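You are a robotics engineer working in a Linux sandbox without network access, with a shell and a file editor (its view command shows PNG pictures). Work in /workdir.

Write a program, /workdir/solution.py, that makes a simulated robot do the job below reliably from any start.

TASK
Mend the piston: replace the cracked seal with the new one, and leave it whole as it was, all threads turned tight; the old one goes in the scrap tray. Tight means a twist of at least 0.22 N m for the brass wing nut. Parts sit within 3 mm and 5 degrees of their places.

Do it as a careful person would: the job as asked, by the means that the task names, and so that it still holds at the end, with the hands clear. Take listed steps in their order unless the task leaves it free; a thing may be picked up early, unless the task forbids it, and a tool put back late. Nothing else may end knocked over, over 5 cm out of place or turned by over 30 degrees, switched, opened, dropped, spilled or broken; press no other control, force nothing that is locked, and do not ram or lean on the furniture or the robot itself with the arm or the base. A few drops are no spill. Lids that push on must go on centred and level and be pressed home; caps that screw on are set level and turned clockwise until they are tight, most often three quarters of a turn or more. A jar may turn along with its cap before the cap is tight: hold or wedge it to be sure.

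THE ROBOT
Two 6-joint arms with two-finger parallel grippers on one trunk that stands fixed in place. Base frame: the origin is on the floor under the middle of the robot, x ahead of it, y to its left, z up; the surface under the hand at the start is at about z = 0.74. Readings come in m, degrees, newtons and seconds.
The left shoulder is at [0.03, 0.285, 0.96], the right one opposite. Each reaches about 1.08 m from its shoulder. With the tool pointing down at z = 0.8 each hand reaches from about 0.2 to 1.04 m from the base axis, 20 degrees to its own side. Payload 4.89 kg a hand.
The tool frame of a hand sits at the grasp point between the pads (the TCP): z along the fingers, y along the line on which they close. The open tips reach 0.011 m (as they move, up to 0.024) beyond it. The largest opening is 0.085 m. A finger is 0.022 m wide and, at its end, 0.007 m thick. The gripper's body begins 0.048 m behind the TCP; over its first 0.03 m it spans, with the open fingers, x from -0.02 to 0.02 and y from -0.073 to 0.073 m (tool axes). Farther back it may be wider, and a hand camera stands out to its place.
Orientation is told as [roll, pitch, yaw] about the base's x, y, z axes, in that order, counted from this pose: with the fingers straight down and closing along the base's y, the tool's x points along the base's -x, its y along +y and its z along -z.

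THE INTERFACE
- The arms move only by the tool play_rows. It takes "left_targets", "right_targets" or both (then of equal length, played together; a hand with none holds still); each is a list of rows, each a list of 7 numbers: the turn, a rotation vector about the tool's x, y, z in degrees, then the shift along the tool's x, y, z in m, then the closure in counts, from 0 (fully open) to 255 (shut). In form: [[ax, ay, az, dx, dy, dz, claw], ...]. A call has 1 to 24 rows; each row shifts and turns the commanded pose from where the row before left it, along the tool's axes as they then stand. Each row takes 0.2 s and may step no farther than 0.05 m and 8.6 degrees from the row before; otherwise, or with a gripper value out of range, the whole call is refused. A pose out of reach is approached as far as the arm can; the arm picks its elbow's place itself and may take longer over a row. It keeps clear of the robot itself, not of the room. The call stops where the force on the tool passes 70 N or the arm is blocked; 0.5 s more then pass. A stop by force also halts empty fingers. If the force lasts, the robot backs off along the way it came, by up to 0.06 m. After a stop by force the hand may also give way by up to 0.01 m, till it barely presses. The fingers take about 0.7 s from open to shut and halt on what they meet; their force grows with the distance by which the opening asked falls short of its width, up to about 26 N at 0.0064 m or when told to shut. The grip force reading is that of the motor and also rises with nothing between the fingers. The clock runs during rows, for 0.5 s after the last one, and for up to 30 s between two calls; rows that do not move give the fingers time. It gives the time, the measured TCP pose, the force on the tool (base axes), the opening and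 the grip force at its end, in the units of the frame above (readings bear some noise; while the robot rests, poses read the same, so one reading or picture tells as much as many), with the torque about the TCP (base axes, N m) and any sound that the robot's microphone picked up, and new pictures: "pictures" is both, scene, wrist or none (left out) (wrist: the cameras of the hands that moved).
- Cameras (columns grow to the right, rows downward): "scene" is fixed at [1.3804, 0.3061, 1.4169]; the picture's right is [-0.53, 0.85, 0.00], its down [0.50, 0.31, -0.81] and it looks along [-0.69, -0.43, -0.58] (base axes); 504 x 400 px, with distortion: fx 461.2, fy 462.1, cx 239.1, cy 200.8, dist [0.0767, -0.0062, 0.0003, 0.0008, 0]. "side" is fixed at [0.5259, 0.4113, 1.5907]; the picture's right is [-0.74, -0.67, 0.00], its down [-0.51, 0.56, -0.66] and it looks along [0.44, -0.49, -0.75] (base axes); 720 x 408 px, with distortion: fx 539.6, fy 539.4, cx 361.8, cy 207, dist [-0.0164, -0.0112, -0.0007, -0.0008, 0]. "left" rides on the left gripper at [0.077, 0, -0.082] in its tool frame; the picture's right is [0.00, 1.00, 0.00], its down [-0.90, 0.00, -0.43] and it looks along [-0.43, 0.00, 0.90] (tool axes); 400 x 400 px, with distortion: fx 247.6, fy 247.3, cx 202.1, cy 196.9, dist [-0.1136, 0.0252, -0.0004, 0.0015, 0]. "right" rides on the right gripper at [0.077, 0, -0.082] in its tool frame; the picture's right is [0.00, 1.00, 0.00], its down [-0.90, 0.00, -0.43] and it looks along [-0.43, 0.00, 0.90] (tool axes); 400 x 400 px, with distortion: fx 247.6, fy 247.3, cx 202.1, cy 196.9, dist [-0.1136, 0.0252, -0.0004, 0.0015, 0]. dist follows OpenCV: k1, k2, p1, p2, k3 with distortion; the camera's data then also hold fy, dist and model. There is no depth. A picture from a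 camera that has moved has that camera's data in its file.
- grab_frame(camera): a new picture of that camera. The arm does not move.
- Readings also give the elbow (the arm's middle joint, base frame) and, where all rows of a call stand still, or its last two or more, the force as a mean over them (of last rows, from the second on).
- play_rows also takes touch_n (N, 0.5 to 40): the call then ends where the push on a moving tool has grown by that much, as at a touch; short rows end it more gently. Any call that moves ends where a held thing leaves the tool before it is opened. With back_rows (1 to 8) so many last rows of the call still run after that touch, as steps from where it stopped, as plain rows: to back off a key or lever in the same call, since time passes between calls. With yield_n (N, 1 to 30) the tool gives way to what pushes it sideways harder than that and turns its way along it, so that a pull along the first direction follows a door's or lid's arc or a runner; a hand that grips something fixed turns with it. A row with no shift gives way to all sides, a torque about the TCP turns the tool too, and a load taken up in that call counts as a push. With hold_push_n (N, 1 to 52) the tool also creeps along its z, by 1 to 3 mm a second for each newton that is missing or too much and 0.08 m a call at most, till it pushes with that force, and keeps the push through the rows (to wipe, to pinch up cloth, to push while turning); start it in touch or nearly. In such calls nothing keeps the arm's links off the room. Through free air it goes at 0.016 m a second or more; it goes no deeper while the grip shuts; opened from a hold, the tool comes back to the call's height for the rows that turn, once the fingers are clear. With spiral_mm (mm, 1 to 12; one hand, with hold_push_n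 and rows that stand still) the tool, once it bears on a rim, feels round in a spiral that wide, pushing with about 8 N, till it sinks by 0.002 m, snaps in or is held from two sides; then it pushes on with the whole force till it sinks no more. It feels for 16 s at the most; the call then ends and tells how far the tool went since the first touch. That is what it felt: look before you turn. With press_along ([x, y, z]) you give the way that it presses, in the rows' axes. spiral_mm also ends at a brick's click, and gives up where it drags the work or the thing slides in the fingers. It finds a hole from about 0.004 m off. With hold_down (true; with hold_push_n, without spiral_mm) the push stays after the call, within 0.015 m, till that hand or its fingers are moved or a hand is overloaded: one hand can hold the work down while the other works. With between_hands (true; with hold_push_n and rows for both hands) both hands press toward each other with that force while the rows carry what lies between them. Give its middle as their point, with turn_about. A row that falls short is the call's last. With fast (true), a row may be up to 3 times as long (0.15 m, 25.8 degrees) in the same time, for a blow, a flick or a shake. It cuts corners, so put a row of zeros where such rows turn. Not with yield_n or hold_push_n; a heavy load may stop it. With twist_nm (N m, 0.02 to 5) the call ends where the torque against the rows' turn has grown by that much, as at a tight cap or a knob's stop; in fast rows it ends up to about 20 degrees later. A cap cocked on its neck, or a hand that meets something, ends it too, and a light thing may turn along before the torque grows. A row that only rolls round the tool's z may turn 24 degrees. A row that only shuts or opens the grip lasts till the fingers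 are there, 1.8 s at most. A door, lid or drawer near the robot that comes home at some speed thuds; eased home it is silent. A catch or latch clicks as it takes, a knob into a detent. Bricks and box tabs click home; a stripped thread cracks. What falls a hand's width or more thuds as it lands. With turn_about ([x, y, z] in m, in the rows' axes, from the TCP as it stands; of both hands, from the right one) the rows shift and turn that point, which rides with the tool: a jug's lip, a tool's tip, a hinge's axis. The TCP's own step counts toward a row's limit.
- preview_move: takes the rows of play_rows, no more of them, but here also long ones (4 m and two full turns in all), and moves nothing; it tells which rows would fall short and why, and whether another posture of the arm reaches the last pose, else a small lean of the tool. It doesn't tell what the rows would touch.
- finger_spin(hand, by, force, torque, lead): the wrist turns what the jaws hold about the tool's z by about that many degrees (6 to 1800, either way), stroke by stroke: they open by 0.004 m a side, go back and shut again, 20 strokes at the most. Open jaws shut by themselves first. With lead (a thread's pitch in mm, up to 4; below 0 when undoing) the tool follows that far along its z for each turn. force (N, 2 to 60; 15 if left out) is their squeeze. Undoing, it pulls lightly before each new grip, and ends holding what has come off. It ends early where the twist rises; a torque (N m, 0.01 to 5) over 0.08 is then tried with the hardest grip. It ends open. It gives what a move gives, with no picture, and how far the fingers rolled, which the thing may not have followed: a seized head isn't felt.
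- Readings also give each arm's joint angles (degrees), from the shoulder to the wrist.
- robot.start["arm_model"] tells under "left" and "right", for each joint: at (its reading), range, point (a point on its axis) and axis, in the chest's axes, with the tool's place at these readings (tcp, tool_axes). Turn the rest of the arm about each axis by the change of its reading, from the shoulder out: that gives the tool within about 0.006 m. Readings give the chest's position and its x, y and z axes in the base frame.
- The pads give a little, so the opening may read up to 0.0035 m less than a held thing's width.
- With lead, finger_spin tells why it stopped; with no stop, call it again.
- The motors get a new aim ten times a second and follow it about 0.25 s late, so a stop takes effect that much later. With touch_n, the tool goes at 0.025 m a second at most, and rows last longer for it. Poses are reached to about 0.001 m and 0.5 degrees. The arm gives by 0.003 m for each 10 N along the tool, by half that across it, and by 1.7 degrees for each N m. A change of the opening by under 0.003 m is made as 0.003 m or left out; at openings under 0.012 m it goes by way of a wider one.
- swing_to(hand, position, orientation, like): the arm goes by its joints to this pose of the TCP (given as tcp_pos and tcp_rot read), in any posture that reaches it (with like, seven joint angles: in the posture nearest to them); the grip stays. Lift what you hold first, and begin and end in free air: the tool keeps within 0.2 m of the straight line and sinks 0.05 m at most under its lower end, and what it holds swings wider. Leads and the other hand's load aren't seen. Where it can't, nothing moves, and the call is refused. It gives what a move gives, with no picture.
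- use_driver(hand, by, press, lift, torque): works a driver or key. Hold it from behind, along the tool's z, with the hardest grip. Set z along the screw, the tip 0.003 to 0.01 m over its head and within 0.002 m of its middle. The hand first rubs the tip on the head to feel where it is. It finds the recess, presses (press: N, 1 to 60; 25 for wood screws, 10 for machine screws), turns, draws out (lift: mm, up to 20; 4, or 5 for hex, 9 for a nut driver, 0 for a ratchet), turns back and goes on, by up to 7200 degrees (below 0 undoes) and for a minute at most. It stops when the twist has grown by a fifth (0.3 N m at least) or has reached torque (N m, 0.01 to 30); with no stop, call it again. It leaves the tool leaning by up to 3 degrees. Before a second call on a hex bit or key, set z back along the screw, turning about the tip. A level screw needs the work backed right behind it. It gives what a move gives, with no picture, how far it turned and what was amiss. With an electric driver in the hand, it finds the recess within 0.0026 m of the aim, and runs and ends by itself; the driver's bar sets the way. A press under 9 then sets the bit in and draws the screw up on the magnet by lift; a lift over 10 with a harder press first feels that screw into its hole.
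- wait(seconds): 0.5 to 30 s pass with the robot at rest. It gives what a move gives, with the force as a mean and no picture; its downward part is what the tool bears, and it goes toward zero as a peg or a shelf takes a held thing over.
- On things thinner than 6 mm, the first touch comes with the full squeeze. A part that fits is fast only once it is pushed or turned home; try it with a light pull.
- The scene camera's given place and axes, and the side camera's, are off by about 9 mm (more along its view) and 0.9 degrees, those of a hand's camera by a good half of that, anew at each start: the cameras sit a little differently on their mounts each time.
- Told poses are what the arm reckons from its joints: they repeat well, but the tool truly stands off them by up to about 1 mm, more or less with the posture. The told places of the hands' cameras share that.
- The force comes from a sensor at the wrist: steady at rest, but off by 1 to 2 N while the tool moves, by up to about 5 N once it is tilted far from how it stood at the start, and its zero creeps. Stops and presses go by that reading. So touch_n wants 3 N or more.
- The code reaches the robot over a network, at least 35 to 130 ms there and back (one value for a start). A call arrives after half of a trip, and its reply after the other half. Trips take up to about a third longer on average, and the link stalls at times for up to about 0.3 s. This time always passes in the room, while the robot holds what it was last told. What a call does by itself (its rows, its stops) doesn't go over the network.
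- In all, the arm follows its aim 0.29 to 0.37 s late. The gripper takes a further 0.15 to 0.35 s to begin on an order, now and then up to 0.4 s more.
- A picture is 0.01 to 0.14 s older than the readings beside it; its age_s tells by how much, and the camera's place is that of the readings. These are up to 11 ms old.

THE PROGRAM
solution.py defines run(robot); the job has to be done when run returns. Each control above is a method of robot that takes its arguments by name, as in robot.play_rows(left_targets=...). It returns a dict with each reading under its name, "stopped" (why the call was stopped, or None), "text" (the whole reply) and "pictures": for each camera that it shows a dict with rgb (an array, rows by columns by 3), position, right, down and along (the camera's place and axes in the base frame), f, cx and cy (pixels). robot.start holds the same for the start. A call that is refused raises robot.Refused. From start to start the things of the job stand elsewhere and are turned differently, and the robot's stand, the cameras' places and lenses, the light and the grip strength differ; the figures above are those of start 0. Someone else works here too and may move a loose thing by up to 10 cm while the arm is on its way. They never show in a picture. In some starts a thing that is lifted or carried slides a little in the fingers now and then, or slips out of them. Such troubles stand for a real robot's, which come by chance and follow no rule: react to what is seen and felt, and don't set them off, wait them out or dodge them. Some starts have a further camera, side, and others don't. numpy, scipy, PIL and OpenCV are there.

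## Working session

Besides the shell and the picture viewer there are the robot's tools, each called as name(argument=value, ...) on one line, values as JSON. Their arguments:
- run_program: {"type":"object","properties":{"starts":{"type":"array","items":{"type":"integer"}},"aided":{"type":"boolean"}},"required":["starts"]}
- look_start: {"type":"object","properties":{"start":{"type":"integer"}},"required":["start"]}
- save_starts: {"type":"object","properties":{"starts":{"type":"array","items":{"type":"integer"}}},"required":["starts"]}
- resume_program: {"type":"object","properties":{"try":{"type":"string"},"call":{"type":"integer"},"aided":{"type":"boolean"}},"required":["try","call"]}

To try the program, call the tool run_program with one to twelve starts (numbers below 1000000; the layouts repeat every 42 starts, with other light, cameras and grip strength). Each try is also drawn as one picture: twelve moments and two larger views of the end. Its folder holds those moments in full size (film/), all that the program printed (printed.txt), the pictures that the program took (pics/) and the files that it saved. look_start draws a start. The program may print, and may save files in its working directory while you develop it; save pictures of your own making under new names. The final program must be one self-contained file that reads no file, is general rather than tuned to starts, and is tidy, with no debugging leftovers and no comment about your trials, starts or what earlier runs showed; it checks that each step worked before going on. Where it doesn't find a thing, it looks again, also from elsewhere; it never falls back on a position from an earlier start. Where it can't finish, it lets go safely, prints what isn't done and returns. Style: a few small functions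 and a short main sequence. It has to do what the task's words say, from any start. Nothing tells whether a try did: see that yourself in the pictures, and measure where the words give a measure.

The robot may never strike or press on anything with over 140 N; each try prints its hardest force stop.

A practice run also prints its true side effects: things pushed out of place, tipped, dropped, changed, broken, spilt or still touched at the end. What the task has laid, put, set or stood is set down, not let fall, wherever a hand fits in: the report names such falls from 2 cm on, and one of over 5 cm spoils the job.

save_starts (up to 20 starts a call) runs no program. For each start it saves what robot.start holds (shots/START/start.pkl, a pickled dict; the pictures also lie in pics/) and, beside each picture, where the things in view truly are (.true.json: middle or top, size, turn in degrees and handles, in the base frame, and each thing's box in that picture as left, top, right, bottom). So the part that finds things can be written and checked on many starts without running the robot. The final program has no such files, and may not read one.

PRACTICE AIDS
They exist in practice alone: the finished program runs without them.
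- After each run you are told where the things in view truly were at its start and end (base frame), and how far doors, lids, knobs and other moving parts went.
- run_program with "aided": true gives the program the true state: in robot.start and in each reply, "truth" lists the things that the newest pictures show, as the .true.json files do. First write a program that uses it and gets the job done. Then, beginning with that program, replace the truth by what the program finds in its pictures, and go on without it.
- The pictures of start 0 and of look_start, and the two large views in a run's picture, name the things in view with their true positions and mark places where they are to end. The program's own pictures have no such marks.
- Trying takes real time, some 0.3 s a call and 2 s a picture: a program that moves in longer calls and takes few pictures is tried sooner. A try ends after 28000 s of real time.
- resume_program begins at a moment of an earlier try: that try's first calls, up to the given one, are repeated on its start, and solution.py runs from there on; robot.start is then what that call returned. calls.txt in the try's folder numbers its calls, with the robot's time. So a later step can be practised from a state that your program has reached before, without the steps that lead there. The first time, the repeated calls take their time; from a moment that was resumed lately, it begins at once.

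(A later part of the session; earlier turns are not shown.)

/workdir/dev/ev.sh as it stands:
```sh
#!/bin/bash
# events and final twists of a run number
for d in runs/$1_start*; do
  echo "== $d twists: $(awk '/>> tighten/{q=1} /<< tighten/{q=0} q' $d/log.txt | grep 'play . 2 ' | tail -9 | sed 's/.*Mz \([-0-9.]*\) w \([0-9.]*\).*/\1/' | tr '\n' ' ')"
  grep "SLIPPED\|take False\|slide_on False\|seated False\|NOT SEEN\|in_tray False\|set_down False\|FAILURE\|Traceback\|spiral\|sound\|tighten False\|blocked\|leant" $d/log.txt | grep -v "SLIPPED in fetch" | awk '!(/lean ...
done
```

run_program(starts=[210,217,218,222,238,242,249,213,219,227,228,243], aided=false)

```text
start 210: the program ran to its end; ended at 641 s after 319 calls; force stops 0; side effects: none; picture: runs/026_start210/film.png
truly, at the start (base frame, m): new seal middle [0.693, -0.081, 0.749], turned -89.0 degrees; brass follower middle [0.83, -0.11, 0.82], turned 180.0 degrees; steel spacer middle [0.83, -0.11, 0.842], turned 180.0 degrees; brass wing nut middle [0.83, -0.11, 0.862], turned 180.0 degrees; cracked seal middle [0.83, -0.11, 0.811], turned 180.0 degrees; scrap top [1.01, -0.09, 0.744], turned 180.0 degrees; piston leaflet middle [0.883, -0.316, 0.873], turned 164.0 degrees
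truly, at the end (base frame, m): new seal middle [0.831, -0.11, 0.811], turned -88.0 degrees; brass follower middle [0.83, -0.109, 0.82], turned 180.0 degrees; steel spacer middle [0.83, -0.109, 0.842], turned -180.0 degrees; brass wing nut middle [0.83, -0.11, 0.862], turned 172.0 degrees; cracked seal middle [0.997, -0.089, 0.753], turned -180.0 degrees; scrap top [1.01, -0.09, 0.744], turned 180.0 degrees
The piston is mended.

start 217: the program ran to its end; ended at 597 s after 305 calls; force stops 0; side effects: none; picture: runs/026_start217/film.png
truly, at the start (base frame, m): new seal middle [0.581, -0.119, 0.749], turned 131.0 degrees; brass follower middle [0.78, -0.11, 0.82], turned 180.0 degrees; steel spacer middle [0.78, -0.11, 0.842], turned 180.0 degrees; brass wing nut middle [0.78, -0.11, 0.862], turned 180.0 degrees; cracked seal middle [0.78, -0.11, 0.811], turned 180.0 degrees; scrap top [0.96, -0.09, 0.744], turned 180.0 degrees; piston leaflet middle [0.791, -0.315, 0.873], turned 178.0 degrees
truly, at the end (base frame, m): new seal middle [0.78, -0.11, 0.811], turned 131.0 degrees; brass follower middle [0.78, -0.11, 0.82], turned 176.0 degrees; steel spacer middle [0.781, -0.11, 0.842], turned 179.0 degrees; brass wing nut middle [0.78, -0.11, 0.862], turned 169.0 degrees; cracked seal middle [0.961, -0.093, 0.753], turned 118.0 degrees; scrap top [0.96, -0.09, 0.744], turned 180.0 degrees
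The piston is mended.

start 218: the program ran to its end; ended at 588 s after 318 calls; force stops 0; side effects: none; picture: runs/026_start218/film.png
truly, at the start (base frame, m): new seal middle [0.748, 0.018, 0.749], turned -178.0 degrees; brass follower middle [0.78, -0.11, 0.82], turned 180.0 degrees; steel spacer middle [0.78, -0.11, 0.842], turned 180.0 degrees; brass wing nut middle [0.78, -0.11, 0.862], turned 180.0 degrees; cracked seal middle [0.78, -0.11, 0.811], turned 180.0 degrees; scrap top [0.96, -0.09, 0.744], turned 180.0 degrees; piston leaflet middle [0.852, -0.282, 0.873], turned 173.0 degrees
truly, at the end (base frame, m): new seal middle [0.78, -0.111, 0.811], turned -178.0 degrees; brass follower middle [0.78, -0.11, 0.82], turned 180.0 degrees; steel spacer middle [0.78, -0.111, 0.842], turned -171.0 degrees; brass wing nut middle [0.78, -0.11, 0.862], turned 167.0 degrees; cracked seal middle [0.959, -0.094, 0.753], turned 120.0 degrees; scrap top [0.96, -0.09, 0.744], turned 180.0 degrees
The piston is mended.

start 222: the program ran to its end; ended at 570 s after 309 calls; force stops 0; side effects: none; picture: runs/026_start222/film.png
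truly, at the start (base frame, m): new seal middle [0.627, -0.009, 0.749], turned -118.0 degrees; brass follower middle [0.78, -0.11, 0.82], turned 180.0 degrees; steel spacer middle [0.78, -0.11, 0.842], turned 180.0 degrees; brass wing nut middle [0.78, -0.11, 0.862], turned 180.0 degrees; cracked seal middle [0.78, -0.11, 0.811], turned 180.0 degrees; scrap top [0.96, -0.09, 0.744], turned 180.0 degrees; piston leaflet middle [0.813, -0.372, 0.873], turned -163.0 degrees
truly, at the end (base frame, m): new seal middle [0.78, -0.11, 0.811], turned -119.0 degrees; brass follower middle [0.779, -0.11, 0.82], turned 180.0 degrees; steel spacer middle [0.781, -0.11, 0.842], turned 180.0 degrees; brass wing nut middle [0.78, -0.11, 0.862], turned 168.0 degrees; cracked seal middle [0.96, -0.09, 0.753], turned 120.0 degrees; scrap top [0.96, -0.09, 0.744], turned 180.0 degrees
The piston is mended.

start 238: the program ran to its end; ended at 698 s after 345 calls; force stops 0; side effects: none; picture: runs/026_start238/film.png
truly, at the start (base frame, m): new seal middle [0.594, -0.076, 0.749], turned -18.0 degrees; brass follower middle [0.83, -0.06, 0.82], turned 180.0 degrees; steel spacer middle [0.83, -0.06, 0.842], turned 180.0 degrees; brass wing nut middle [0.83, -0.06, 0.862], turned 180.0 degrees; cracked seal middle [0.83, -0.06, 0.811], turned 180.0 degrees; scrap top [1.01, -0.04, 0.744], turned 180.0 degrees; piston leaflet middle [0.87, -0.247, 0.873], turned 172.0 degrees
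truly, at the end (base frame, m): new seal middle [0.83, -0.06, 0.811], turned -18.0 degrees; brass follower middle [0.83, -0.06, 0.82], turned -180.0 degrees; steel spacer middle [0.829, -0.06, 0.842], turned 159.0 degrees; brass wing nut middle [0.83, -0.06, 0.862], turned 129.0 degrees; cracked seal middle [0.996, -0.039, 0.753], turned -11.0 degrees; scrap top [1.01, -0.04, 0.744], turned 180.0 degrees
The piston is mended.

start 242: the program ran to its end; ended at 741 s after 368 calls; force stops 0; side effects: none; picture: runs/026_start242/film.png
truly, at the start (base frame, m): new seal middle [0.838, -0.197, 0.749], turned 88.0 degrees; brass follower middle [0.78, -0.11, 0.82], turned 180.0 degrees; steel spacer middle [0.78, -0.11, 0.842], turned 180.0 degrees; brass wing nut middle [0.78, -0.11, 0.862], turned 180.0 degrees; cracked seal middle [0.78, -0.11, 0.811], turned 180.0 degrees; scrap top [0.96, -0.09, 0.744], turned 180.0 degrees; piston leaflet middle [0.77, -0.357, 0.873], turned -180.0 degrees
truly, at the end (base frame, m): new seal middle [0.78, -0.11, 0.811], turned -2.0 degrees; brass follower middle [0.78, -0.11, 0.82], turned -180.0 degrees; steel spacer middle [0.781, -0.11, 0.842], turned 164.0 degrees; brass wing nut middle [0.78, -0.11, 0.862], turned 169.0 degrees; cracked seal middle [0.958, -0.09, 0.753], turned 122.0 degrees; scrap top [0.96, -0.09, 0.744], turned 180.0 degrees
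The piston is mended.

start 249: the program ran to its end; ended at 570 s after 293 calls; force stops 0; side effects: none; picture: runs/026_start249/film.png
truly, at the start (base frame, m): new seal middle [0.634, -0.073, 0.749], turned 37.0 degrees; brass follower middle [0.78, -0.11, 0.82], turned -180.0 degrees; steel spacer middle [0.78, -0.11, 0.842], turned -180.0 degrees; brass wing nut middle [0.78, -0.11, 0.862], turned -180.0 degrees; cracked seal middle [0.78, -0.11, 0.811], turned 180.0 degrees; scrap top [0.96, -0.09, 0.744], turned 180.0 degrees; piston leaflet middle [0.718, -0.317, 0.873], turned -171.0 degrees
truly, at the end (base frame, m): new seal middle [0.78, -0.11, 0.811], turned 35.0 degrees; brass follower middle [0.78, -0.11, 0.82], turned 178.0 degrees; steel spacer middle [0.779, -0.11, 0.842], turned 169.0 degrees; brass wing nut middle [0.78, -0.11, 0.862], turned 167.0 degrees; cracked seal middle [0.976, -0.09, 0.753], turned 165.0 degrees; scrap top [0.96, -0.09, 0.744], turned 180.0 degrees
The piston is mended.

start 213: the program ran to its end; ended at 656 s after 337 calls; force stops 0; side effects: none; picture: runs/026_start213/film.png
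truly, at the start (base frame, m): new seal middle [0.748, -0.13, 0.749], turned 2.0 degrees; brass follower middle [0.83, -0.06, 0.82], turned 180.0 degrees; steel spacer middle [0.83, -0.06, 0.842], turned 180.0 degrees; brass wing nut middle [0.83, -0.06, 0.862], turned 180.0 degrees; cracked seal middle [0.83, -0.06, 0.811], turned 180.0 degrees; scrap top [1.01, -0.04, 0.744], turned 180.0 degrees; piston leaflet middle [0.878, -0.349, 0.873], turned 160.0 degrees
truly, at the end (base frame, m): new seal middle [0.831, -0.06, 0.811], turned 2.0 degrees; brass follower middle [0.83, -0.06, 0.82], turned 177.0 degrees; steel spacer middle [0.83, -0.06, 0.842], turned 179.0 degrees; brass wing nut middle [0.83, -0.06, 0.862], turned 166.0 degrees; cracked seal middle [0.997, -0.039, 0.753], turned 59.0 degrees; scrap top [1.01, -0.04, 0.744], turned 180.0 degrees
The piston is mended.

start 219: the program ran to its end; ended at 598 s after 310 calls; force stops 0; side effects: none; picture: runs/026_start219/film.png
truly, at the start (base frame, m): new seal middle [0.682, -0.036, 0.749], turned 154.0 degrees; brass follower middle [0.78, -0.16, 0.82], turned 180.0 degrees; steel spacer middle [0.78, -0.16, 0.842], turned 180.0 degrees; brass wing nut middle [0.78, -0.16, 0.862], turned 180.0 degrees; cracked seal middle [0.78, -0.16, 0.811], turned 180.0 degrees; scrap top [0.96, -0.14, 0.744], turned 180.0 degrees; piston leaflet middle [0.719, -0.355, 0.873], turned 174.0 degrees
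truly, at the end (base frame, m): new seal middle [0.779, -0.161, 0.811], turned 154.0 degrees; brass follower middle [0.78, -0.16, 0.82], turned -177.0 degrees; steel spacer middle [0.781, -0.16, 0.842], turned 180.0 degrees; brass wing nut middle [0.78, -0.16, 0.862], turned 169.0 degrees; cracked seal middle [0.959, -0.139, 0.753], turned -180.0 degrees; scrap top [0.96, -0.14, 0.744], turned 180.0 degrees
The piston is mended.

start 227: the program ran to its end; ended at 551 s after 310 calls; force stops 0; side effects: none; picture: runs/026_start227/film.png
truly, at the start (base frame, m): new seal middle [0.678, -0.077, 0.749], turned 121.0 degrees; brass follower middle [0.83, -0.11, 0.82], turned 180.0 degrees; steel spacer middle [0.83, -0.11, 0.842], turned 180.0 degrees; brass wing nut middle [0.83, -0.11, 0.862], turned 180.0 degrees; cracked seal middle [0.83, -0.11, 0.811], turned 180.0 degrees; scrap top [1.01, -0.09, 0.744], turned 180.0 degrees; piston leaflet middle [0.953, -0.359, 0.873], turned 167.0 degrees
truly, at the end (base frame, m): new seal middle [0.83, -0.11, 0.811], turned 122.0 degrees; brass follower middle [0.829, -0.11, 0.82], turned -180.0 degrees; steel spacer middle [0.83, -0.11, 0.842], turned 179.0 degrees; brass wing nut middle [0.83, -0.11, 0.862], turned 169.0 degrees; cracked seal middle [1.009, -0.089, 0.753], turned -180.0 degrees; scrap top [1.01, -0.09, 0.744], turned 180.0 degrees
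The piston is mended.

start 228: the program ran to its end; ended at 621 s after 316 calls; force stops 0; side effects: none; picture: runs/026_start228/film.png
truly, at the start (base frame, m): new seal middle [0.7, 0.006, 0.749], turned 64.0 degrees; brass follower middle [0.83, -0.11, 0.82], turned -180.0 degrees; steel spacer middle [0.83, -0.11, 0.842], turned -180.0 degrees; brass wing nut middle [0.83, -0.11, 0.862], turned -180.0 degrees; cracked seal middle [0.83, -0.11, 0.811], turned 180.0 degrees; scrap top [1.01, -0.09, 0.744], turned 180.0 degrees; piston leaflet middle [0.78, -0.346, 0.873], turned -179.0 degrees
truly, at the end (base frame, m): new seal middle [0.83, -0.11, 0.811], turned 64.0 degrees; brass follower middle [0.83, -0.11, 0.82], turned 180.0 degrees; steel spacer middle [0.831, -0.11, 0.842], turned -180.0 degrees; brass wing nut middle [0.83, -0.11, 0.862], turned 170.0 degrees; cracked seal middle [1.008, -0.089, 0.753], turned 165.0 degrees; scrap top [1.01, -0.09, 0.744], turned 180.0 degrees
The piston is mended.

start 243: the program ran to its end; ended at 637 s after 326 calls; force stops 0; side effects: none; picture: runs/026_start243/film.png
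truly, at the start (base frame, m): new seal middle [0.718, 0.021, 0.749], turned 165.0 degrees; brass follower middle [0.83, -0.06, 0.82], turned 180.0 degrees; steel spacer middle [0.83, -0.06, 0.842], turned 180.0 degrees; brass wing nut middle [0.83, -0.06, 0.862], turned 180.0 degrees; cracked seal middle [0.83, -0.06, 0.811], turned 180.0 degrees; scrap top [1.01, -0.04, 0.744], turned 180.0 degrees; piston leaflet middle [0.79, -0.357, 0.873], turned -163.0 degrees
truly, at the end (base frame, m): new seal middle [0.83, -0.06, 0.811], turned 165.0 degrees; brass follower middle [0.83, -0.059, 0.82], turned 180.0 degrees; steel spacer middle [0.83, -0.061, 0.842], turned 180.0 degrees; brass wing nut middle [0.83, -0.06, 0.862], turned 163.0 degrees; cracked seal middle [0.996, -0.04, 0.753], turned 90.0 degrees; scrap top [1.01, -0.04, 0.744], turned 180.0 degrees
The piston is mended.
```

```bash
cd /workdir && dev/ev.sh 026 190
```

```text
== runs/026_start210 twists: 0.11 0.14 0.18 0.15 0.24 0.30 0.34 0.40 0.48 
== runs/026_start213 twists: 0.08 0.12 0.15 0.19 0.23 0.29 0.35 0.40 0.46 
 361.5 c177          << take False
 408.6 c201      play r 3 {'hold_push_n': 5, 'spiral_mm': 5} [831.8 -59.8 859.6] [-0.0 0.1] e [0.1 0.0 -26.5] F [0.2 -0.8 -0.3] Mz -0.01 w 20.7 q4 45 the right tool went since the first touc
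== runs/026_start217 twists: 0.08 0.11 0.16 0.00 -0.01 -0.01 0.09 0.36 0.48 
 242.4 c132      SLIPPED in set_down
== runs/026_start218 twists: 0.11 0.12 0.14 0.18 0.20 0.26 0.27 0.39 0.45 
== runs/026_start219 twists: 0.14 0.15 0.19 0.25 0.26 0.35 0.39 0.49 -0.02 
 296.3 c154      play r 3 {'hold_push_n': 5, 'spiral_mm': 5} [777.8 -160.8 831.2] [0.1 -0.3] e [-1.7 -1.1 -58.1] F [1.0 0.7 0.1] Mz 0.01 w 54.1 q4 72 the right tool went since the first touc
 320.7 c168          << take False
 369.3 c192      play r 3 {'hold_push_n': 5, 'spiral_mm': 5} [779.8 -160.1 860.4] [0.1 0.1] e [-0.3 -0.4 -26.1] F [-0.6 -0.6 0.6] Mz 0.02 w 20.8 q4 70 the right tool went since the first tou
== runs/026_start222 twists: -0.02 0.01 0.12 0.18 0.19 0.27 0.26 0.36 0.43 
== runs/026_start227 twists: 0.12 0.12 0.17 -0.01 0.00 0.05 0.33 0.44 -0.02 
== runs/026_start228 twists: 0.09 0.13 0.15 0.19 0.25 0.28 0.32 0.40 0.43 
== runs/026_start238 twists: 0.10 0.13 0.15 0.16 0.21 0.25 0.32 0.39 0.46 
 229.1 c123      SLIPPED in set_down
 410.5 c189      play r 3 {'hold_push_n': 5, 'spiral_mm': 5} [830.8 -59.8 844.7] [-0.2 0.3] e [1.4 0.2 -54.7] F [-0.1 -0.2 0.4] Mz 0.00 w 24.1 q4 46 the right tool went since the first touch
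 441.5 c204      play r 3 {'hold_push_n': 5, 'spiral_mm': 5} [830.0 -61.2 859.3] [-0.3 -0.2] e [-1.0 -1.2 -27.1] F [1.1 0.5 -0.6] Mz 0.00 w 20.8 q4 46 the right tool went since the first tou
== runs/026_start242 twists: 0.09 0.12 0.14 0.15 0.20 0.27 0.29 0.35 0.42 
 216.5 c114      SLIPPED in set_down
 233.1 c123    NOT SEEN follower None
 237.4 c125    NOT SEEN follower None
 239.8 c127    NOT SEEN follower None
 248.9 c130    NOT SEEN follower None
 253.0 c132    NOT SEEN follower None
 256.2 c134    NOT SEEN follower None
 275.2 c142    NOT SEEN follower None
 291.6 c149    NOT SEEN follower None
 308.2 c156    NOT SEEN follower None
== runs/026_start243 twists: -0.04 0.08 0.17 0.24 0.31 0.36 0.41 0.49 -0.06 
 311.4 c155      play r 3 {'hold_push_n': 5, 'spiral_mm': 5} [831.0 -60.6 830.2] [-0.0 -0.2] e [-0.1 0.3 -59.3] F [0.9 0.4 0.9] Mz -0.03 w 53.7 q4 48 the right tool went since the first touc
 353.4 c170      play r 3 {'hold_push_n': 5, 'spiral_mm': 5} [831.9 -59.8 844.5] [-0.0 -0.2] e [1.5 1.1 -54.3] F [0.6 0.1 1.0] Mz -0.04 w 24.1 q4 46 the right tool went since the first touch
== runs/026_start249 twists: 0.10 0.18 0.16 0.20 0.24 0.29 0.36 0.39 0.47 
```

```bash
cd /workdir && awk '/>> refit wing nut/{q=1} q' runs/026_start238/log.txt | cut -c1-260
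```

```text
 451.2 c210  >> refit wing nut
 451.2 c210    >> fetch wing nut
 451.2 c210      >> pick_up wing nut
 453.9 c211        play r 9  [680.7 -0.5 841.1] [0.7 0.0] e [0.1 -0.5 -0.8] F [1.2 0.1 0.2] Mz 0.01 w 85.1 q4 75 
 453.9 c212        look 20
 453.9 c212        SPOT wing nut 0.73 [681.2 0.1 752.2] tilt 0 yaw -1 None
 453.9 c212        >> take wing nut
 456.1 c213          play r 2  [681.8 -0.2 814.8] [-0.3 -0.1] e [0.6 -0.3 -1.0] F [0.6 0.3 0.1] Mz 0.01 w 46.5 q4 76 
 459.0 c214          play r 11 {'touch_n': 4} [681.6 -0.1 765.1] [-0.3 -0.0] e [0.4 -0.3 -0.7] F [-0.6 0.7 0.5] Mz 0.02 w 46.5 q4 77 
 461.2 c215          play r 1  [681.6 -0.1 765.0] [-0.3 -0.0] e [0.4 -0.3 -0.8] F [-0.3 0.8 0.5] Mz 0.02 w 19.5 q4 77 
 461.2 c215          << take True
 463.6 c216        play r 8  [681.7 0.0 914.2] [-0.3 -0.0] e [0.5 -0.2 -0.8] F [0.2 -0.2 -0.7] Mz -0.01 w 19.5 q4 70 
 463.6 c216    >> slide_on
 465.7 c217      play r 7  [831.2 -60.9 893.3] [17.0 0.1] e [0.6 -1.1 -0.7] F [-0.2 -0.4 0.1] Mz 0.00 w 19.5 q4 43 
 466.8 c218      play r 2  [830.2 -58.7 894.2] [17.0 0.1] e [-0.4 1.1 0.2] F [0.8 -0.2 -0.4] Mz -0.02 w 19.5 q4 43 
 468.3 c219      play r 4 {'touch_n': 4} [831.1 -59.8 883.7] [17.0 0.0] e [0.5 0.0 3.7] F [0.6 -0.3 -4.2] Mz 0.01 w 19.5 q4 44 stopped in row 4 (right hand): the force on the tool changed by as much as was asked; the commanded pose now lies on the row's line, 
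 468.3 c219      >> tighten
 469.2 c220        play r 1  [831.2 -60.3 885.0] [17.0 0.0] e [0.6 -0.5 2.3] F [-0.9 1.1 -0.6] Mz 0.00 w 19.5 q4 43 
 472.9 c221        play r 13 {'twist_nm': 0.12} [830.2 -61.9 883.9] [-74.0 -0.5] e [-0.1 -1.6 1.6] F [-2.0 -3.1 -1.8] Mz 0.03 w 19.5 q4 44 
 472.9 c221        >> threaded
 474.2 c222          play r 3  [830.2 -61.9 883.9] [-74.1 -0.6] e [-0.1 -1.6 -5.0] F [0.4 -2.0 -12.1] Mz 0.03 w 19.5 q4 44 
 475.1 c223          play r 1  [830.2 -61.9 883.9] [-74.1 -0.5] e [-0.1 -1.6 1.6] F [-2.3 -0.8 -2.1] Mz 0.00 w 19.5 q4 44 
 475.1 c223          << threaded True
 476.6 c224        play r 1  [830.7 -60.6 884.7] [-74.2 -0.5] e [0.4 -0.3 2.4] F [0.6 -0.2 0.0] Mz -0.01 w 66.3 q4 43 
 477.8 c225        play r 2  [830.7 -60.6 884.8] [-74.2 -0.5] e [0.5 -0.6 2.5] F [0.3 -0.3 -0.1] Mz 0.00 w 66.3 q4 43 
 478.9 c226        play r 2  [830.0 -59.6 881.5] [-73.7 0.1] e [-0.2 0.4 -0.8] F [0.8 1.2 -0.2] Mz 0.00 w 66.3 q4 44 
 481.3 c227        play r 8  [830.0 -59.6 881.8] [106.2 -0.1] e [-0.2 0.4 -0.5] F [-0.5 0.3 0.1] Mz -0.01 w 66.3 q4 44 
 483.0 c228        play r 1  [829.4 -59.7 881.6] [106.2 -0.1] e [-0.8 0.3 -0.7] F [-2.9 -0.8 0.1] Mz 0.00 w 19.5 q4 44 
 489.3 c229        play r 24 {'twist_nm': 0.12} [829.8 -61.2 881.2] [-74.2 -0.2] e [-0.4 -1.3 -0.3] F [-1.8 -3.6 0.6] Mz 0.05 w 19.5 q4 44 
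 491.5 c230        play r 1  [829.7 -61.1 881.2] [-74.4 -0.2] e [-0.5 -1.2 -0.3] F [0.3 0.8 0.3] Mz 0.00 w 66.3 q4 44 
 492.6 c231        play r 2  [830.1 -59.5 881.0] [-73.8 -0.2] e [-0.1 0.5 -0.5] F [0.2 0.3 0.7] Mz 0.00 w 66.3 q4 44 
 494.9 c232        play r 8  [830.0 -59.4 880.9] [106.1 0.0] e [-0.1 0.5 -0.6] F [0.6 -0.3 -0.2] Mz 0.01 w 66.3 q4 45 
 496.4 c233        play r 1  [829.3 -59.8 881.2] [106.1 0.0] e [-0.9 0.2 -0.3] F [-1.9 -1.1 0.4] Mz 0.01 w 19.5 q4 44 
 502.3 c234        play r 24 {'twist_nm': 0.12} [829.7 -61.4 880.3] [-74.2 0.0] e [-0.5 -1.5 -0.4] F [-0.4 -2.9 0.7] Mz 0.06 w 19.5 q4 44 
 503.9 c235        play r 1  [830.0 -59.9 880.7] [-73.9 -0.0] e [-0.2 0.1 0.0] F [0.5 0.2 0.1] Mz -0.01 w 66.3 q4 44 
 504.8 c236        play r 1  [830.0 -59.9 880.7] [-73.9 -0.0] e [-0.2 0.1 0.0] F [0.5 0.2 0.2] Mz -0.01 w 66.3 q4 44 
 507.2 c237        play r 8  [829.9 -59.8 880.5] [106.2 -0.0] e [-0.3 0.1 -0.2] F [0.4 -0.2 0.2] Mz 0.00 w 66.3 q4 44 
 508.9 c238        play r 1  [829.4 -59.7 880.2] [106.2 0.0] e [-0.7 0.2 -0.5] F [-1.5 -0.7 -0.5] Mz -0.01 w 19.5 q4 44 
 516.4 c239        play r 24 {'twist_nm': 0.12} [829.8 -61.1 879.6] [-73.8 -0.1] e [-0.4 -1.1 -0.3] F [-2.3 -5.0 0.5] Mz 0.04 w 19.5 q4 44 
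 518.4 c240        play r 1  [829.7 -61.1 879.6] [-73.8 -0.1] e [-0.5 -1.1 -0.3] F [0.4 -0.6 0.5] Mz 0.01 w 66.3 q4 44 
 519.5 c241        play r 2  [830.3 -59.7 879.7] [-73.8 -0.1] e [0.1 0.3 -0.2] F [0.3 -0.2 0.1] Mz 0.00 w 66.3 q4 44 
 521.8 c242        play r 8  [830.4 -60.0 880.0] [106.1 -0.2] e [0.2 -0.0 0.1] F [0.0 -0.9 0.0] Mz -0.01 w 66.3 q4 44 
 523.3 c243        play r 1  [829.6 -60.2 879.8] [106.1 -0.2] e [-0.6 -0.2 -0.1] F [-2.4 -1.2 0.5] Mz -0.01 w 19.5 q4 44 
 529.6 c244        play r 24 {'twist_nm': 0.12} [829.8 -61.1 879.0] [-74.0 0.0] e [-0.4 -1.2 -0.1] F [-2.4 -3.3 0.9] Mz 0.04 w 19.5 q4 44 
 531.5 c245        play r 1  [829.8 -61.1 879.0] [-74.0 -0.0] e [-0.4 -1.1 -0.1] F [0.5 0.0 0.3] Mz 0.00 w 66.0 q4 44 
 532.5 c246        play r 1  [829.8 -61.0 879.0] [-74.0 -0.0] e [-0.4 -1.0 -0.1] F [0.7 0.1 0.5] Mz 0.00 w 66.0 q4 44 
 534.8 c247        play r 8  [830.3 -59.7 879.0] [106.2 -0.3] e [0.2 0.3 -0.1] F [-0.4 -0.1 -0.2] Mz -0.01 w 66.0 q4 44 
 536.5 c248        play r 1  [829.5 -59.7 878.9] [106.1 -0.3] e [-0.6 0.3 -0.2] F [-1.9 -0.9 1.5] Mz 0.01 w 19.5 q4 44 
 542.0 c249        play r 24 {'twist_nm': 0.12} [829.9 -61.5 878.0] [-74.0 -0.2] e [-0.3 -1.6 -0.3] F [-1.8 -3.8 -0.6] Mz 0.04 w 19.5 q4 44 
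 544.2 c250        play r 1  [829.8 -61.4 878.0] [-74.1 -0.2] e [-0.5 -1.5 -0.3] F [0.1 0.0 -0.7] Mz 0.00 w 66.3 q4 44 
 545.3 c251        play r 2  [830.3 -59.9 878.1] [-74.1 -0.2] e [0.1 0.1 -0.2] F [0.3 -0.1 -0.1] Mz -0.01 w 66.3 q4 44 
 547.6 c252        play r 8  [830.1 -59.7 877.6] [106.0 -0.3] e [-0.1 0.3 -0.7] F [1.1 0.6 0.4] Mz -0.01 w 66.3 q4 44 
 549.5 c253        play r 1  [829.5 -59.9 877.5] [106.0 -0.3] e [-0.6 0.1 -0.8] F [-1.8 -0.6 0.1] Mz -0.02 w 19.5 q4 44 
 555.4 c254        play r 24 {'twist_nm': 0.12} [829.8 -61.2 876.7] [-74.2 -0.2] e [-0.4 -1.3 -0.8] F [-0.7 -3.9 0.4] Mz 0.04 w 19.5 q4 45 
 557.1 c255        play r 1  [830.2 -59.9 877.1] [-73.9 0.0] e [-0.0 0.0 -0.4] F [0.3 0.6 0.1] Mz -0.01 w 66.3 q4 44 
 558.2 c256        play r 2  [830.2 -59.9 877.1] [-73.9 0.0] e [0.0 0.1 -0.4] F [0.4 0.4 0.1] Mz 0.00 w 66.3 q4 44 
 560.6 c257        play r 8  [830.5 -60.0 877.3] [106.2 -0.2] e [0.3 -0.0 -0.2] F [0.8 -0.5 0.2] Mz -0.01 w 66.3 q4 45 
 562.3 c258        play r 1  [829.4 -60.0 876.9] [106.2 -0.1] e [-0.8 -0.0 -0.6] F [-2.5 -0.8 0.1] Mz 0.00 w 19.5 q4 45 
 568.0 c259        play r 24 {'twist_nm': 0.12} [829.7 -61.1 876.0] [-74.1 -0.0] e [-0.4 -1.2 -0.7] F [-1.9 -4.7 0.2] Mz 0.04 w 19.5 q4 45 
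 569.9 c260        play r 1  [829.7 -60.9 876.1] [-74.3 0.0] e [-0.5 -0.9 -0.6] F [0.5 -0.4 -0.4] Mz 0.00 w 66.3 q4 45 
 570.8 c261        play r 1  [829.7 -61.0 876.1] [-74.3 0.0] e [-0.5 -1.0 -0.6] F [0.6 -0.4 -0.2] Mz -0.01 w 66.3 q4 45 
 573.1 c262        play r 8  [830.3 -59.7 876.3] [106.1 -0.2] e [0.1 0.3 -0.4] F [0.2 0.5 0.1] Mz -0.01 w 66.3 q4 45 
 574.9 c263        play r 1  [829.3 -60.0 876.2] [106.1 -0.2] e [-0.9 -0.0 -0.5] F [-2.4 -0.7 0.5] Mz 0.01 w 19.5 q4 45 
 580.4 c264        play r 24 {'twist_nm': 0.12} [829.7 -61.2 875.6] [-74.1 -0.1] e [-0.5 -1.2 -0.3] F [-1.5 -3.4 -0.2] Mz 0.04 w 19.5 q4 45 
 582.7 c265        play r 1  [829.7 -61.1 875.7] [-74.2 0.0] e [-0.5 -1.1 -0.2] F [0.5 0.5 0.0] Mz 0.00 w 66.3 q4 45 
 583.6 c266        play r 1  [829.7 -61.2 875.7] [-74.2 -0.1] e [-0.5 -1.2 -0.2] F [0.5 0.4 -0.3] Mz 0.01 w 66.3 q4 45 
 584.8 c267        play r 2  [830.5 -58.4 875.6] [-73.7 0.0] e [0.3 1.6 -0.3] F [0.2 -0.1 0.2] Mz 0.00 w 66.3 q4 45 
 587.1 c268        play r 8  [830.5 -58.5 875.5] [106.4 -0.5] e [0.3 1.5 -0.4] F [0.0 -0.1 -0.2] Mz 0.01 w 66.3 q4 45 
 588.6 c269        play r 1  [829.1 -59.1 875.5] [106.4 -0.5] e [-1.1 0.9 -0.4] F [-5.1 -1.9 0.6] Mz 0.00 w 19.5 q4 45 
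 594.2 c270        play r 24 {'twist_nm': 0.12} [830.2 -62.1 874.9] [-73.7 -0.2] e [0.0 -2.2 -0.2] F [-2.4 -8.4 1.5] Mz 0.04 w 19.5 q4 45 
 596.1 c271        play r 1  [830.2 -62.1 875.0] [-73.8 -0.2] e [-0.0 -2.2 -0.1] F [0.9 0.9 0.7] Mz 0.01 w 66.0 q4 45 
 597.2 c272        play r 2  [830.2 -62.0 874.9] [-73.8 -0.2] e [0.0 -2.0 -0.2] F [1.0 1.0 0.6] Mz 0.00 w 66.0 q4 45 
 598.3 c273        play r 2  [830.5 -56.1 875.1] [-73.8 0.4] e [0.3 3.9 0.0] F [0.4 -0.4 -0.2] Mz -0.02 w 66.0 q4 44 
 599.5 c274        play r 2  [830.3 -60.2 874.9] [-74.2 0.0] e [0.1 -0.2 -0.2] F [0.9 0.5 0.3] Mz 0.00 w 66.0 q4 45 
 601.8 c275        play r 8  [830.3 -60.4 874.9] [105.8 -0.2] e [0.1 -0.4 -0.2] F [0.6 0.4 1.0] Mz -0.02 w 66.0 q4 44 
 603.5 c276        play r 1  [829.8 -60.6 875.1] [105.7 -0.2] e [-0.4 -0.7 0.0] F [-2.2 -0.5 0.5] Mz 0.00 w 19.5 q4 45 
 609.0 c277        play r 24 {'twist_nm': 0.12} [829.6 -60.5 874.3] [-74.2 0.2] e [-0.6 -0.5 -0.0] F [-3.5 -1.6 0.3] Mz 0.03 w 19.5 q4 45 
 611.1 c278        play r 1  [829.6 -60.5 874.4] [-74.2 0.2] e [-0.6 -0.6 0.1] F [0.6 0.6 0.2] Mz 0.00 w 66.3 q4 45 
 612.1 c279        play r 1  [829.6 -60.5 874.4] [-74.2 0.2] e [-0.6 -0.5 0.1] F [0.6 0.4 0.3] Mz 0.00 w 66.3 q4 45 
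 614.4 c280        play r 8  [830.6 -60.1 874.0] [106.2 -0.3] e [0.4 -0.1 -0.3] F [0.7 0.7 0.4] Mz -0.01 w 66.3 q4 45 
 615.9 c281        play r 1  [829.7 -60.6 874.2] [106.1 -0.3] e [-0.5 -0.7 -0.1] F [-3.0 -0.4 0.3] Mz 0.00 w 19.5 q4 45 
 621.4 c282        play r 24 {'twist_nm': 0.12} [829.8 -60.8 873.7] [-74.2 0.0] e [-0.4 -0.8 0.2] F [-3.4 -2.3 0.2] Mz 0.04 w 19.5 q4 45 
 623.5 c283        play r 1  [829.8 -60.8 873.7] [-74.2 0.0] e [-0.4 -0.9 0.2] F [0.4 -0.2 0.3] Mz 0.01 w 66.0 q4 45 
 624.5 c284        play r 1  [829.8 -60.8 873.7] [-74.2 0.0] e [-0.4 -0.8 0.2] F [0.4 -0.3 0.2] Mz 0.00 w 66.0 q4 45 
 626.8 c285        play r 8  [830.5 -60.2 873.7] [105.8 0.0] e [0.3 -0.2 0.2] F [1.0 0.2 -0.1] Mz 0.01 w 66.0 q4 44 
 628.7 c286        play r 1  [829.7 -60.6 873.5] [105.7 0.0] e [-0.5 -0.7 0.0] F [-2.9 -1.3 0.3] Mz 0.01 w 19.5 q4 44 
 633.7 c287        play r 24 {'twist_nm': 0.12} [829.8 -60.7 873.1] [-24.5 0.1] e [-0.4 -0.7 0.4] F [0.0 0.1 0.2] Mz -0.10 w 19.5 q4 45 stopped in row 19 (right hand): the torque grew by the amount asked; the commanded pose is now the measured one
 635.2 c288        play r 1  [829.8 -60.7 873.1] [-24.4 0.1] e [0.0 0.0 0.0] F [0.3 0.3 0.5] Mz -0.01 w 29.7 q4 45 
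 636.3 c289        play r 1  [829.8 -60.7 873.1] [-27.2 0.1] e [0.0 -0.0 0.0] F [-0.4 0.0 0.0] Mz -0.01 w 29.7 q4 45 
 637.4 c290        play r 2  [829.8 -60.6 873.1] [-27.1 0.1] e [0.0 0.1 0.0] F [-0.4 0.0 0.0] Mz -0.01 w 29.7 q4 45 
 638.3 c291        play r 1  [829.8 -60.7 873.1] [-30.4 0.1] e [0.0 -0.0 0.0] F [-0.4 0.1 0.0] Mz 0.00 w 29.7 q4 45 
 639.5 c292        play r 2  [829.8 -60.7 873.1] [-30.4 0.1] e [0.0 0.0 0.0] F [-0.2 -0.1 0.2] Mz 0.00 w 29.7 q4 45 
 640.4 c293        play r 1  [829.8 -60.7 873.1] [-33.2 0.1] e [0.0 -0.0 0.0] F [-0.1 0.2 -0.4] Mz -0.02 w 29.7 q4 45 
 641.5 c294        play r 2  [829.8 -60.7 873.2] [-33.3 0.1] e [0.0 0.0 0.1] F [-0.2 0.2 -0.3] Mz -0.02 w 29.7 q4 45 
 642.4 c295        play r 1  [829.7 -60.6 873.1] [-36.0 0.1] e [-0.1 0.1 0.0] F [-0.4 0.0 -0.5] Mz 0.00 w 29.7 q4 45 
 643.5 c296        play r 2  [829.7 -60.6 873.1] [-36.0 0.1] e [-0.1 0.1 0.0] F [-0.6 0.0 -0.6] Mz 0.00 w 29.7 q4 45 
 644.5 c297        play r 1  [829.7 -60.6 873.2] [-39.3 0.1] e [-0.1 0.1 0.1] F [0.3 0.6 0.2] Mz 0.00 w 29.7 q4 45 
 645.5 c298        play r 2  [829.7 -60.7 873.1] [-39.3 0.1] e [-0.1 0.0 0.0] F [0.3 0.4 0.3] Mz 0.00 w 29.7 q4 45 
 646.5 c299        play r 1  [829.7 -60.7 873.2] [-42.2 0.1] e [-0.1 -0.0 0.1] F [0.4 -0.2 0.2] Mz 0.00 w 29.7 q4 45 
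 647.6 c300        play r 2  [829.7 -60.7 873.2] [-42.2 0.1] e [-0.1 0.0 0.1] F [0.7 -0.3 0.1] Mz -0.01 w 29.7 q4 45 
 648.5 c301        play r 1  [829.7 -60.6 873.2] [-45.3 0.1] e [-0.1 0.1 0.1] F [0.9 0.8 1.1] Mz 0.00 w 29.7 q4 45 
 649.6 c302        play r 2  [829.7 -60.6 873.2] [-45.3 0.1] e [-0.1 0.1 0.1] F [0.8 1.0 1.0] Mz -0.01 w 29.7 q4 45 
 650.5 c303        play r 1  [829.7 -60.7 873.2] [-48.2 0.1] e [-0.1 -0.0 0.1] F [-0.5 -0.3 -0.3] Mz 0.00 w 29.7 q4 45 
 651.7 c304        play r 2  [829.7 -60.7 873.2] [-48.2 0.1] e [-0.1 0.0 0.1] F [-0.4 -0.5 -0.2] Mz 0.00 w 29.7 q4 45 
 652.6 c305        play r 1  [829.7 -60.6 873.2] [-51.3 0.1] e [-0.1 0.1 0.1] F [-0.2 0.8 0.4] Mz -0.01 w 29.7 q4 45 
 653.7 c306        play r 2  [829.7 -60.6 873.2] [-51.3 0.1] e [-0.1 0.1 0.1] F [-0.2 0.7 0.3] Mz -0.01 w 29.7 q4 45 
 654.6 c307        play r 1  [829.7 -60.7 873.2] [-54.3 0.1] e [-0.1 -0.0 0.1] F [0.1 0.0 -0.1] Mz 0.01 w 29.7 q4 45 
 655.7 c308        play r 2  [829.7 -60.7 873.2] [-54.3 0.1] e [-0.1 0.0 0.1] F [-0.1 0.1 -0.4] Mz 0.01 w 29.7 q4 45 
 656.6 c309        play r 1  [829.7 -60.6 873.2] [-57.3 0.1] e [-0.1 0.1 0.1] F [0.1 0.4 0.0] Mz -0.01 w 29.7 q4 45 
 657.8 c310        play r 2  [829.7 -60.6 873.2] [-57.3 0.1] e [-0.1 0.1 0.1] F [0.3 0.4 -0.1] Mz -0.01 w 29.7 q4 45 
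 658.7 c311        play r 1  [829.7 -60.7 873.3] [-60.3 0.1] e [-0.1 -0.0 0.2] F [0.4 -0.1 0.2] Mz -0.01 w 29.7 q4 45 
 659.8 c312        play r 2  [829.7 -60.7 873.3] [-60.3 0.1] e [-0.1 0.0 0.2] F [0.4 -0.1 0.3] Mz -0.01 w 29.7 q4 45 
 660.7 c313        play r 1  [829.7 -60.6 873.3] [-63.4 0.1] e [-0.1 0.1 0.2] F [0.1 0.2 -0.2] Mz -0.01 w 29.7 q4 45 
 661.8 c314        play r 2  [829.7 -60.7 873.3] [-63.4 0.1] e [-0.1 0.0 0.2] F [0.2 0.3 -0.1] Mz 0.00 w 29.7 q4 45 
 662.7 c315        play r 1  [829.7 -60.6 873.3] [-66.0 0.1] e [-0.1 0.1 0.2] F [-0.1 0.7 0.7] Mz -0.02 w 29.7 q4 45 
 663.8 c316        play r 2  [829.7 -60.6 873.3] [-66.0 0.1] e [-0.1 0.1 0.2] F [-0.1 0.8 0.6] Mz 0.00 w 29.7 q4 45 
 664.8 c317        play r 1  [829.7 -60.6 873.3] [-69.2 0.1] e [-0.1 0.1 0.2] F [0.2 0.8 -0.4] Mz -0.01 w 29.7 q4 45 
 665.9 c318        play r 2  [829.7 -60.6 873.3] [-69.2 0.1] e [-0.1 0.1 0.2] F [0.5 0.7 -0.4] Mz 0.00 w 29.7 q4 45 
 666.8 c319        play r 1  [829.7 -60.6 873.3] [-72.3 0.1] e [-0.1 0.1 0.2] F [0.4 -0.1 -0.2] Mz -0.01 w 29.7 q4 45 
 667.9 c320        play r 2  [829.7 -60.6 873.3] [-72.3 0.1] e [-0.1 0.1 0.2] F [0.1 -0.2 -0.1] Mz 0.00 w 29.7 q4 45 
 668.8 c321        play r 1  [829.7 -60.7 873.3] [-74.9 0.1] e [-0.1 -0.0 0.2] F [0.0 0.1 -0.3] Mz 0.06 w 30.4 q4 45 
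 670.0 c322        play r 2  [829.7 -60.7 873.3] [-74.9 0.1] e [-0.1 0.0 0.2] F [0.0 0.1 -0.6] Mz 0.06 w 30.4 q4 45 
 670.9 c323        play r 1  [829.7 -60.7 873.3] [-77.8 0.1] e [-0.1 -0.0 0.2] F [0.4 0.3 -0.1] Mz 0.13 w 30.4 q4 45 
 672.0 c324        play r 2  [829.7 -60.7 873.2] [-77.9 0.1] e [-0.1 0.0 0.1] F [0.6 0.4 -0.3] Mz 0.10 w 30.4 q4 45 
 672.9 c325        play r 1  [829.7 -60.7 873.2] [-80.7 0.1] e [-0.1 -0.0 0.1] F [0.2 -0.1 0.1] Mz 0.17 w 30.7 q4 45 
 674.0 c326        play r 2  [829.7 -60.7 873.2] [-81.0 0.1] e [-0.1 0.0 0.1] F [0.2 0.1 0.1] Mz 0.13 w 30.7 q4 45 
 674.9 c327        play r 1  [829.7 -60.7 873.2] [-83.9 0.1] e [-0.1 -0.0 0.1] F [0.5 0.4 -0.1] Mz 0.20 w 30.7 q4 45 
 676.1 c328        play r 2  [829.7 -60.7 873.2] [-84.0 0.1] e [-0.1 0.0 0.1] F [0.1 0.5 0.2] Mz 0.15 w 30.7 q4 45 
 677.0 c329        play r 1  [829.7 -60.7 873.2] [-86.7 0.1] e [-0.1 -0.0 0.1] F [0.6 0.2 0.0] Mz 0.23 w 30.7 q4 45 
 678.2 c330        play r 2  [829.7 -60.7 873.2] [-86.8 0.1] e [-0.1 0.0 0.1] F [0.8 0.2 0.2] Mz 0.16 w 30.7 q4 45 
 679.1 c331        play r 1  [829.6 -60.7 873.2] [-89.5 0.1] e [-0.2 -0.0 0.1] F [-0.4 0.4 0.1] Mz 0.27 w 31.4 q4 45 
 680.3 c332        play r 2  [829.6 -60.7 873.2] [-89.6 0.1] e [-0.2 0.0 0.1] F [-0.4 0.4 0.0] Mz 0.21 w 31.4 q4 45 
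 681.2 c333        play r 1  [829.6 -60.6 873.2] [-92.7 0.1] e [-0.2 0.1 0.1] F [0.4 -0.2 -0.2] Mz 0.33 w 31.4 q4 45 
 682.3 c334        play r 2  [829.6 -60.6 873.2] [-92.8 0.1] e [-0.2 0.1 0.1] F [0.2 -0.3 0.1] Mz 0.25 w 31.4 q4 45 
 683.2 c335        play r 1  [829.6 -60.6 873.1] [-95.4 0.1] e [-0.2 0.1 0.0] F [-0.1 0.1 0.7] Mz 0.43 w 31.7 q4 45 
 684.4 c336        play r 2  [829.6 -60.6 873.1] [-95.6 0.1] e [-0.2 0.1 0.0] F [-0.4 0.1 1.1] Mz 0.32 w 31.7 q4 45 
 685.3 c337        play r 1  [829.6 -60.6 873.1] [-98.4 0.1] e [-0.2 0.1 0.0] F [0.6 -0.4 -0.2] Mz 0.50 w 31.7 q4 45 
 686.4 c338        play r 2  [829.6 -60.6 873.1] [-98.6 0.1] e [-0.2 0.1 0.0] F [0.4 -0.6 -0.5] Mz 0.39 w 31.7 q4 45 
 687.3 c339        play r 1  [829.6 -60.6 873.1] [-101.2 0.1] e [-0.2 0.1 0.0] F [0.3 -0.1 -0.4] Mz 0.57 w 32.0 q4 45 
 688.4 c340        play r 2  [829.6 -60.6 873.1] [-101.4 0.1] e [-0.2 0.1 0.0] F [0.3 0.2 -0.4] Mz 0.46 w 32.0 q4 45 
 689.9 c341        play r 1  [829.6 -60.6 873.1] [-102.5 0.1] e [-0.2 0.1 0.0] F [-0.5 0.3 -0.3] Mz 0.00 w 66.3 q4 45 
 691.2 c342        play r 3  [829.6 -60.6 914.5] [-102.5 0.1] e [-0.2 0.1 -0.5] F [0.5 0.0 -1.1] Mz -0.02 w 66.3 q4 41 
 691.2 c342        << tighten True
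 691.2 c342      << slide_on True
 691.2 c342  >> clear_away
 692.1 c343    play r 1  [829.6 -60.6 914.5] [-102.5 0.1] e [-0.2 0.1 -0.5] F [0.6 -0.2 -0.9] Mz -0.02 w 66.3 q4 41 
 696.4 c344    play r 17  [375.5 -255.6 1130.4] [0.4 0.1] e [0.8 -2.2 0.5] F [0.9 -0.1 0.2] Mz -0.02 w 66.3 q4 110 
 697.5 c345    play r 2  [374.9 -253.7 1129.9] [-0.1 0.1] e [0.2 -0.3 0.0] F [0.8 0.0 -0.8] Mz -0.01 w 66.3 q4 110 
```

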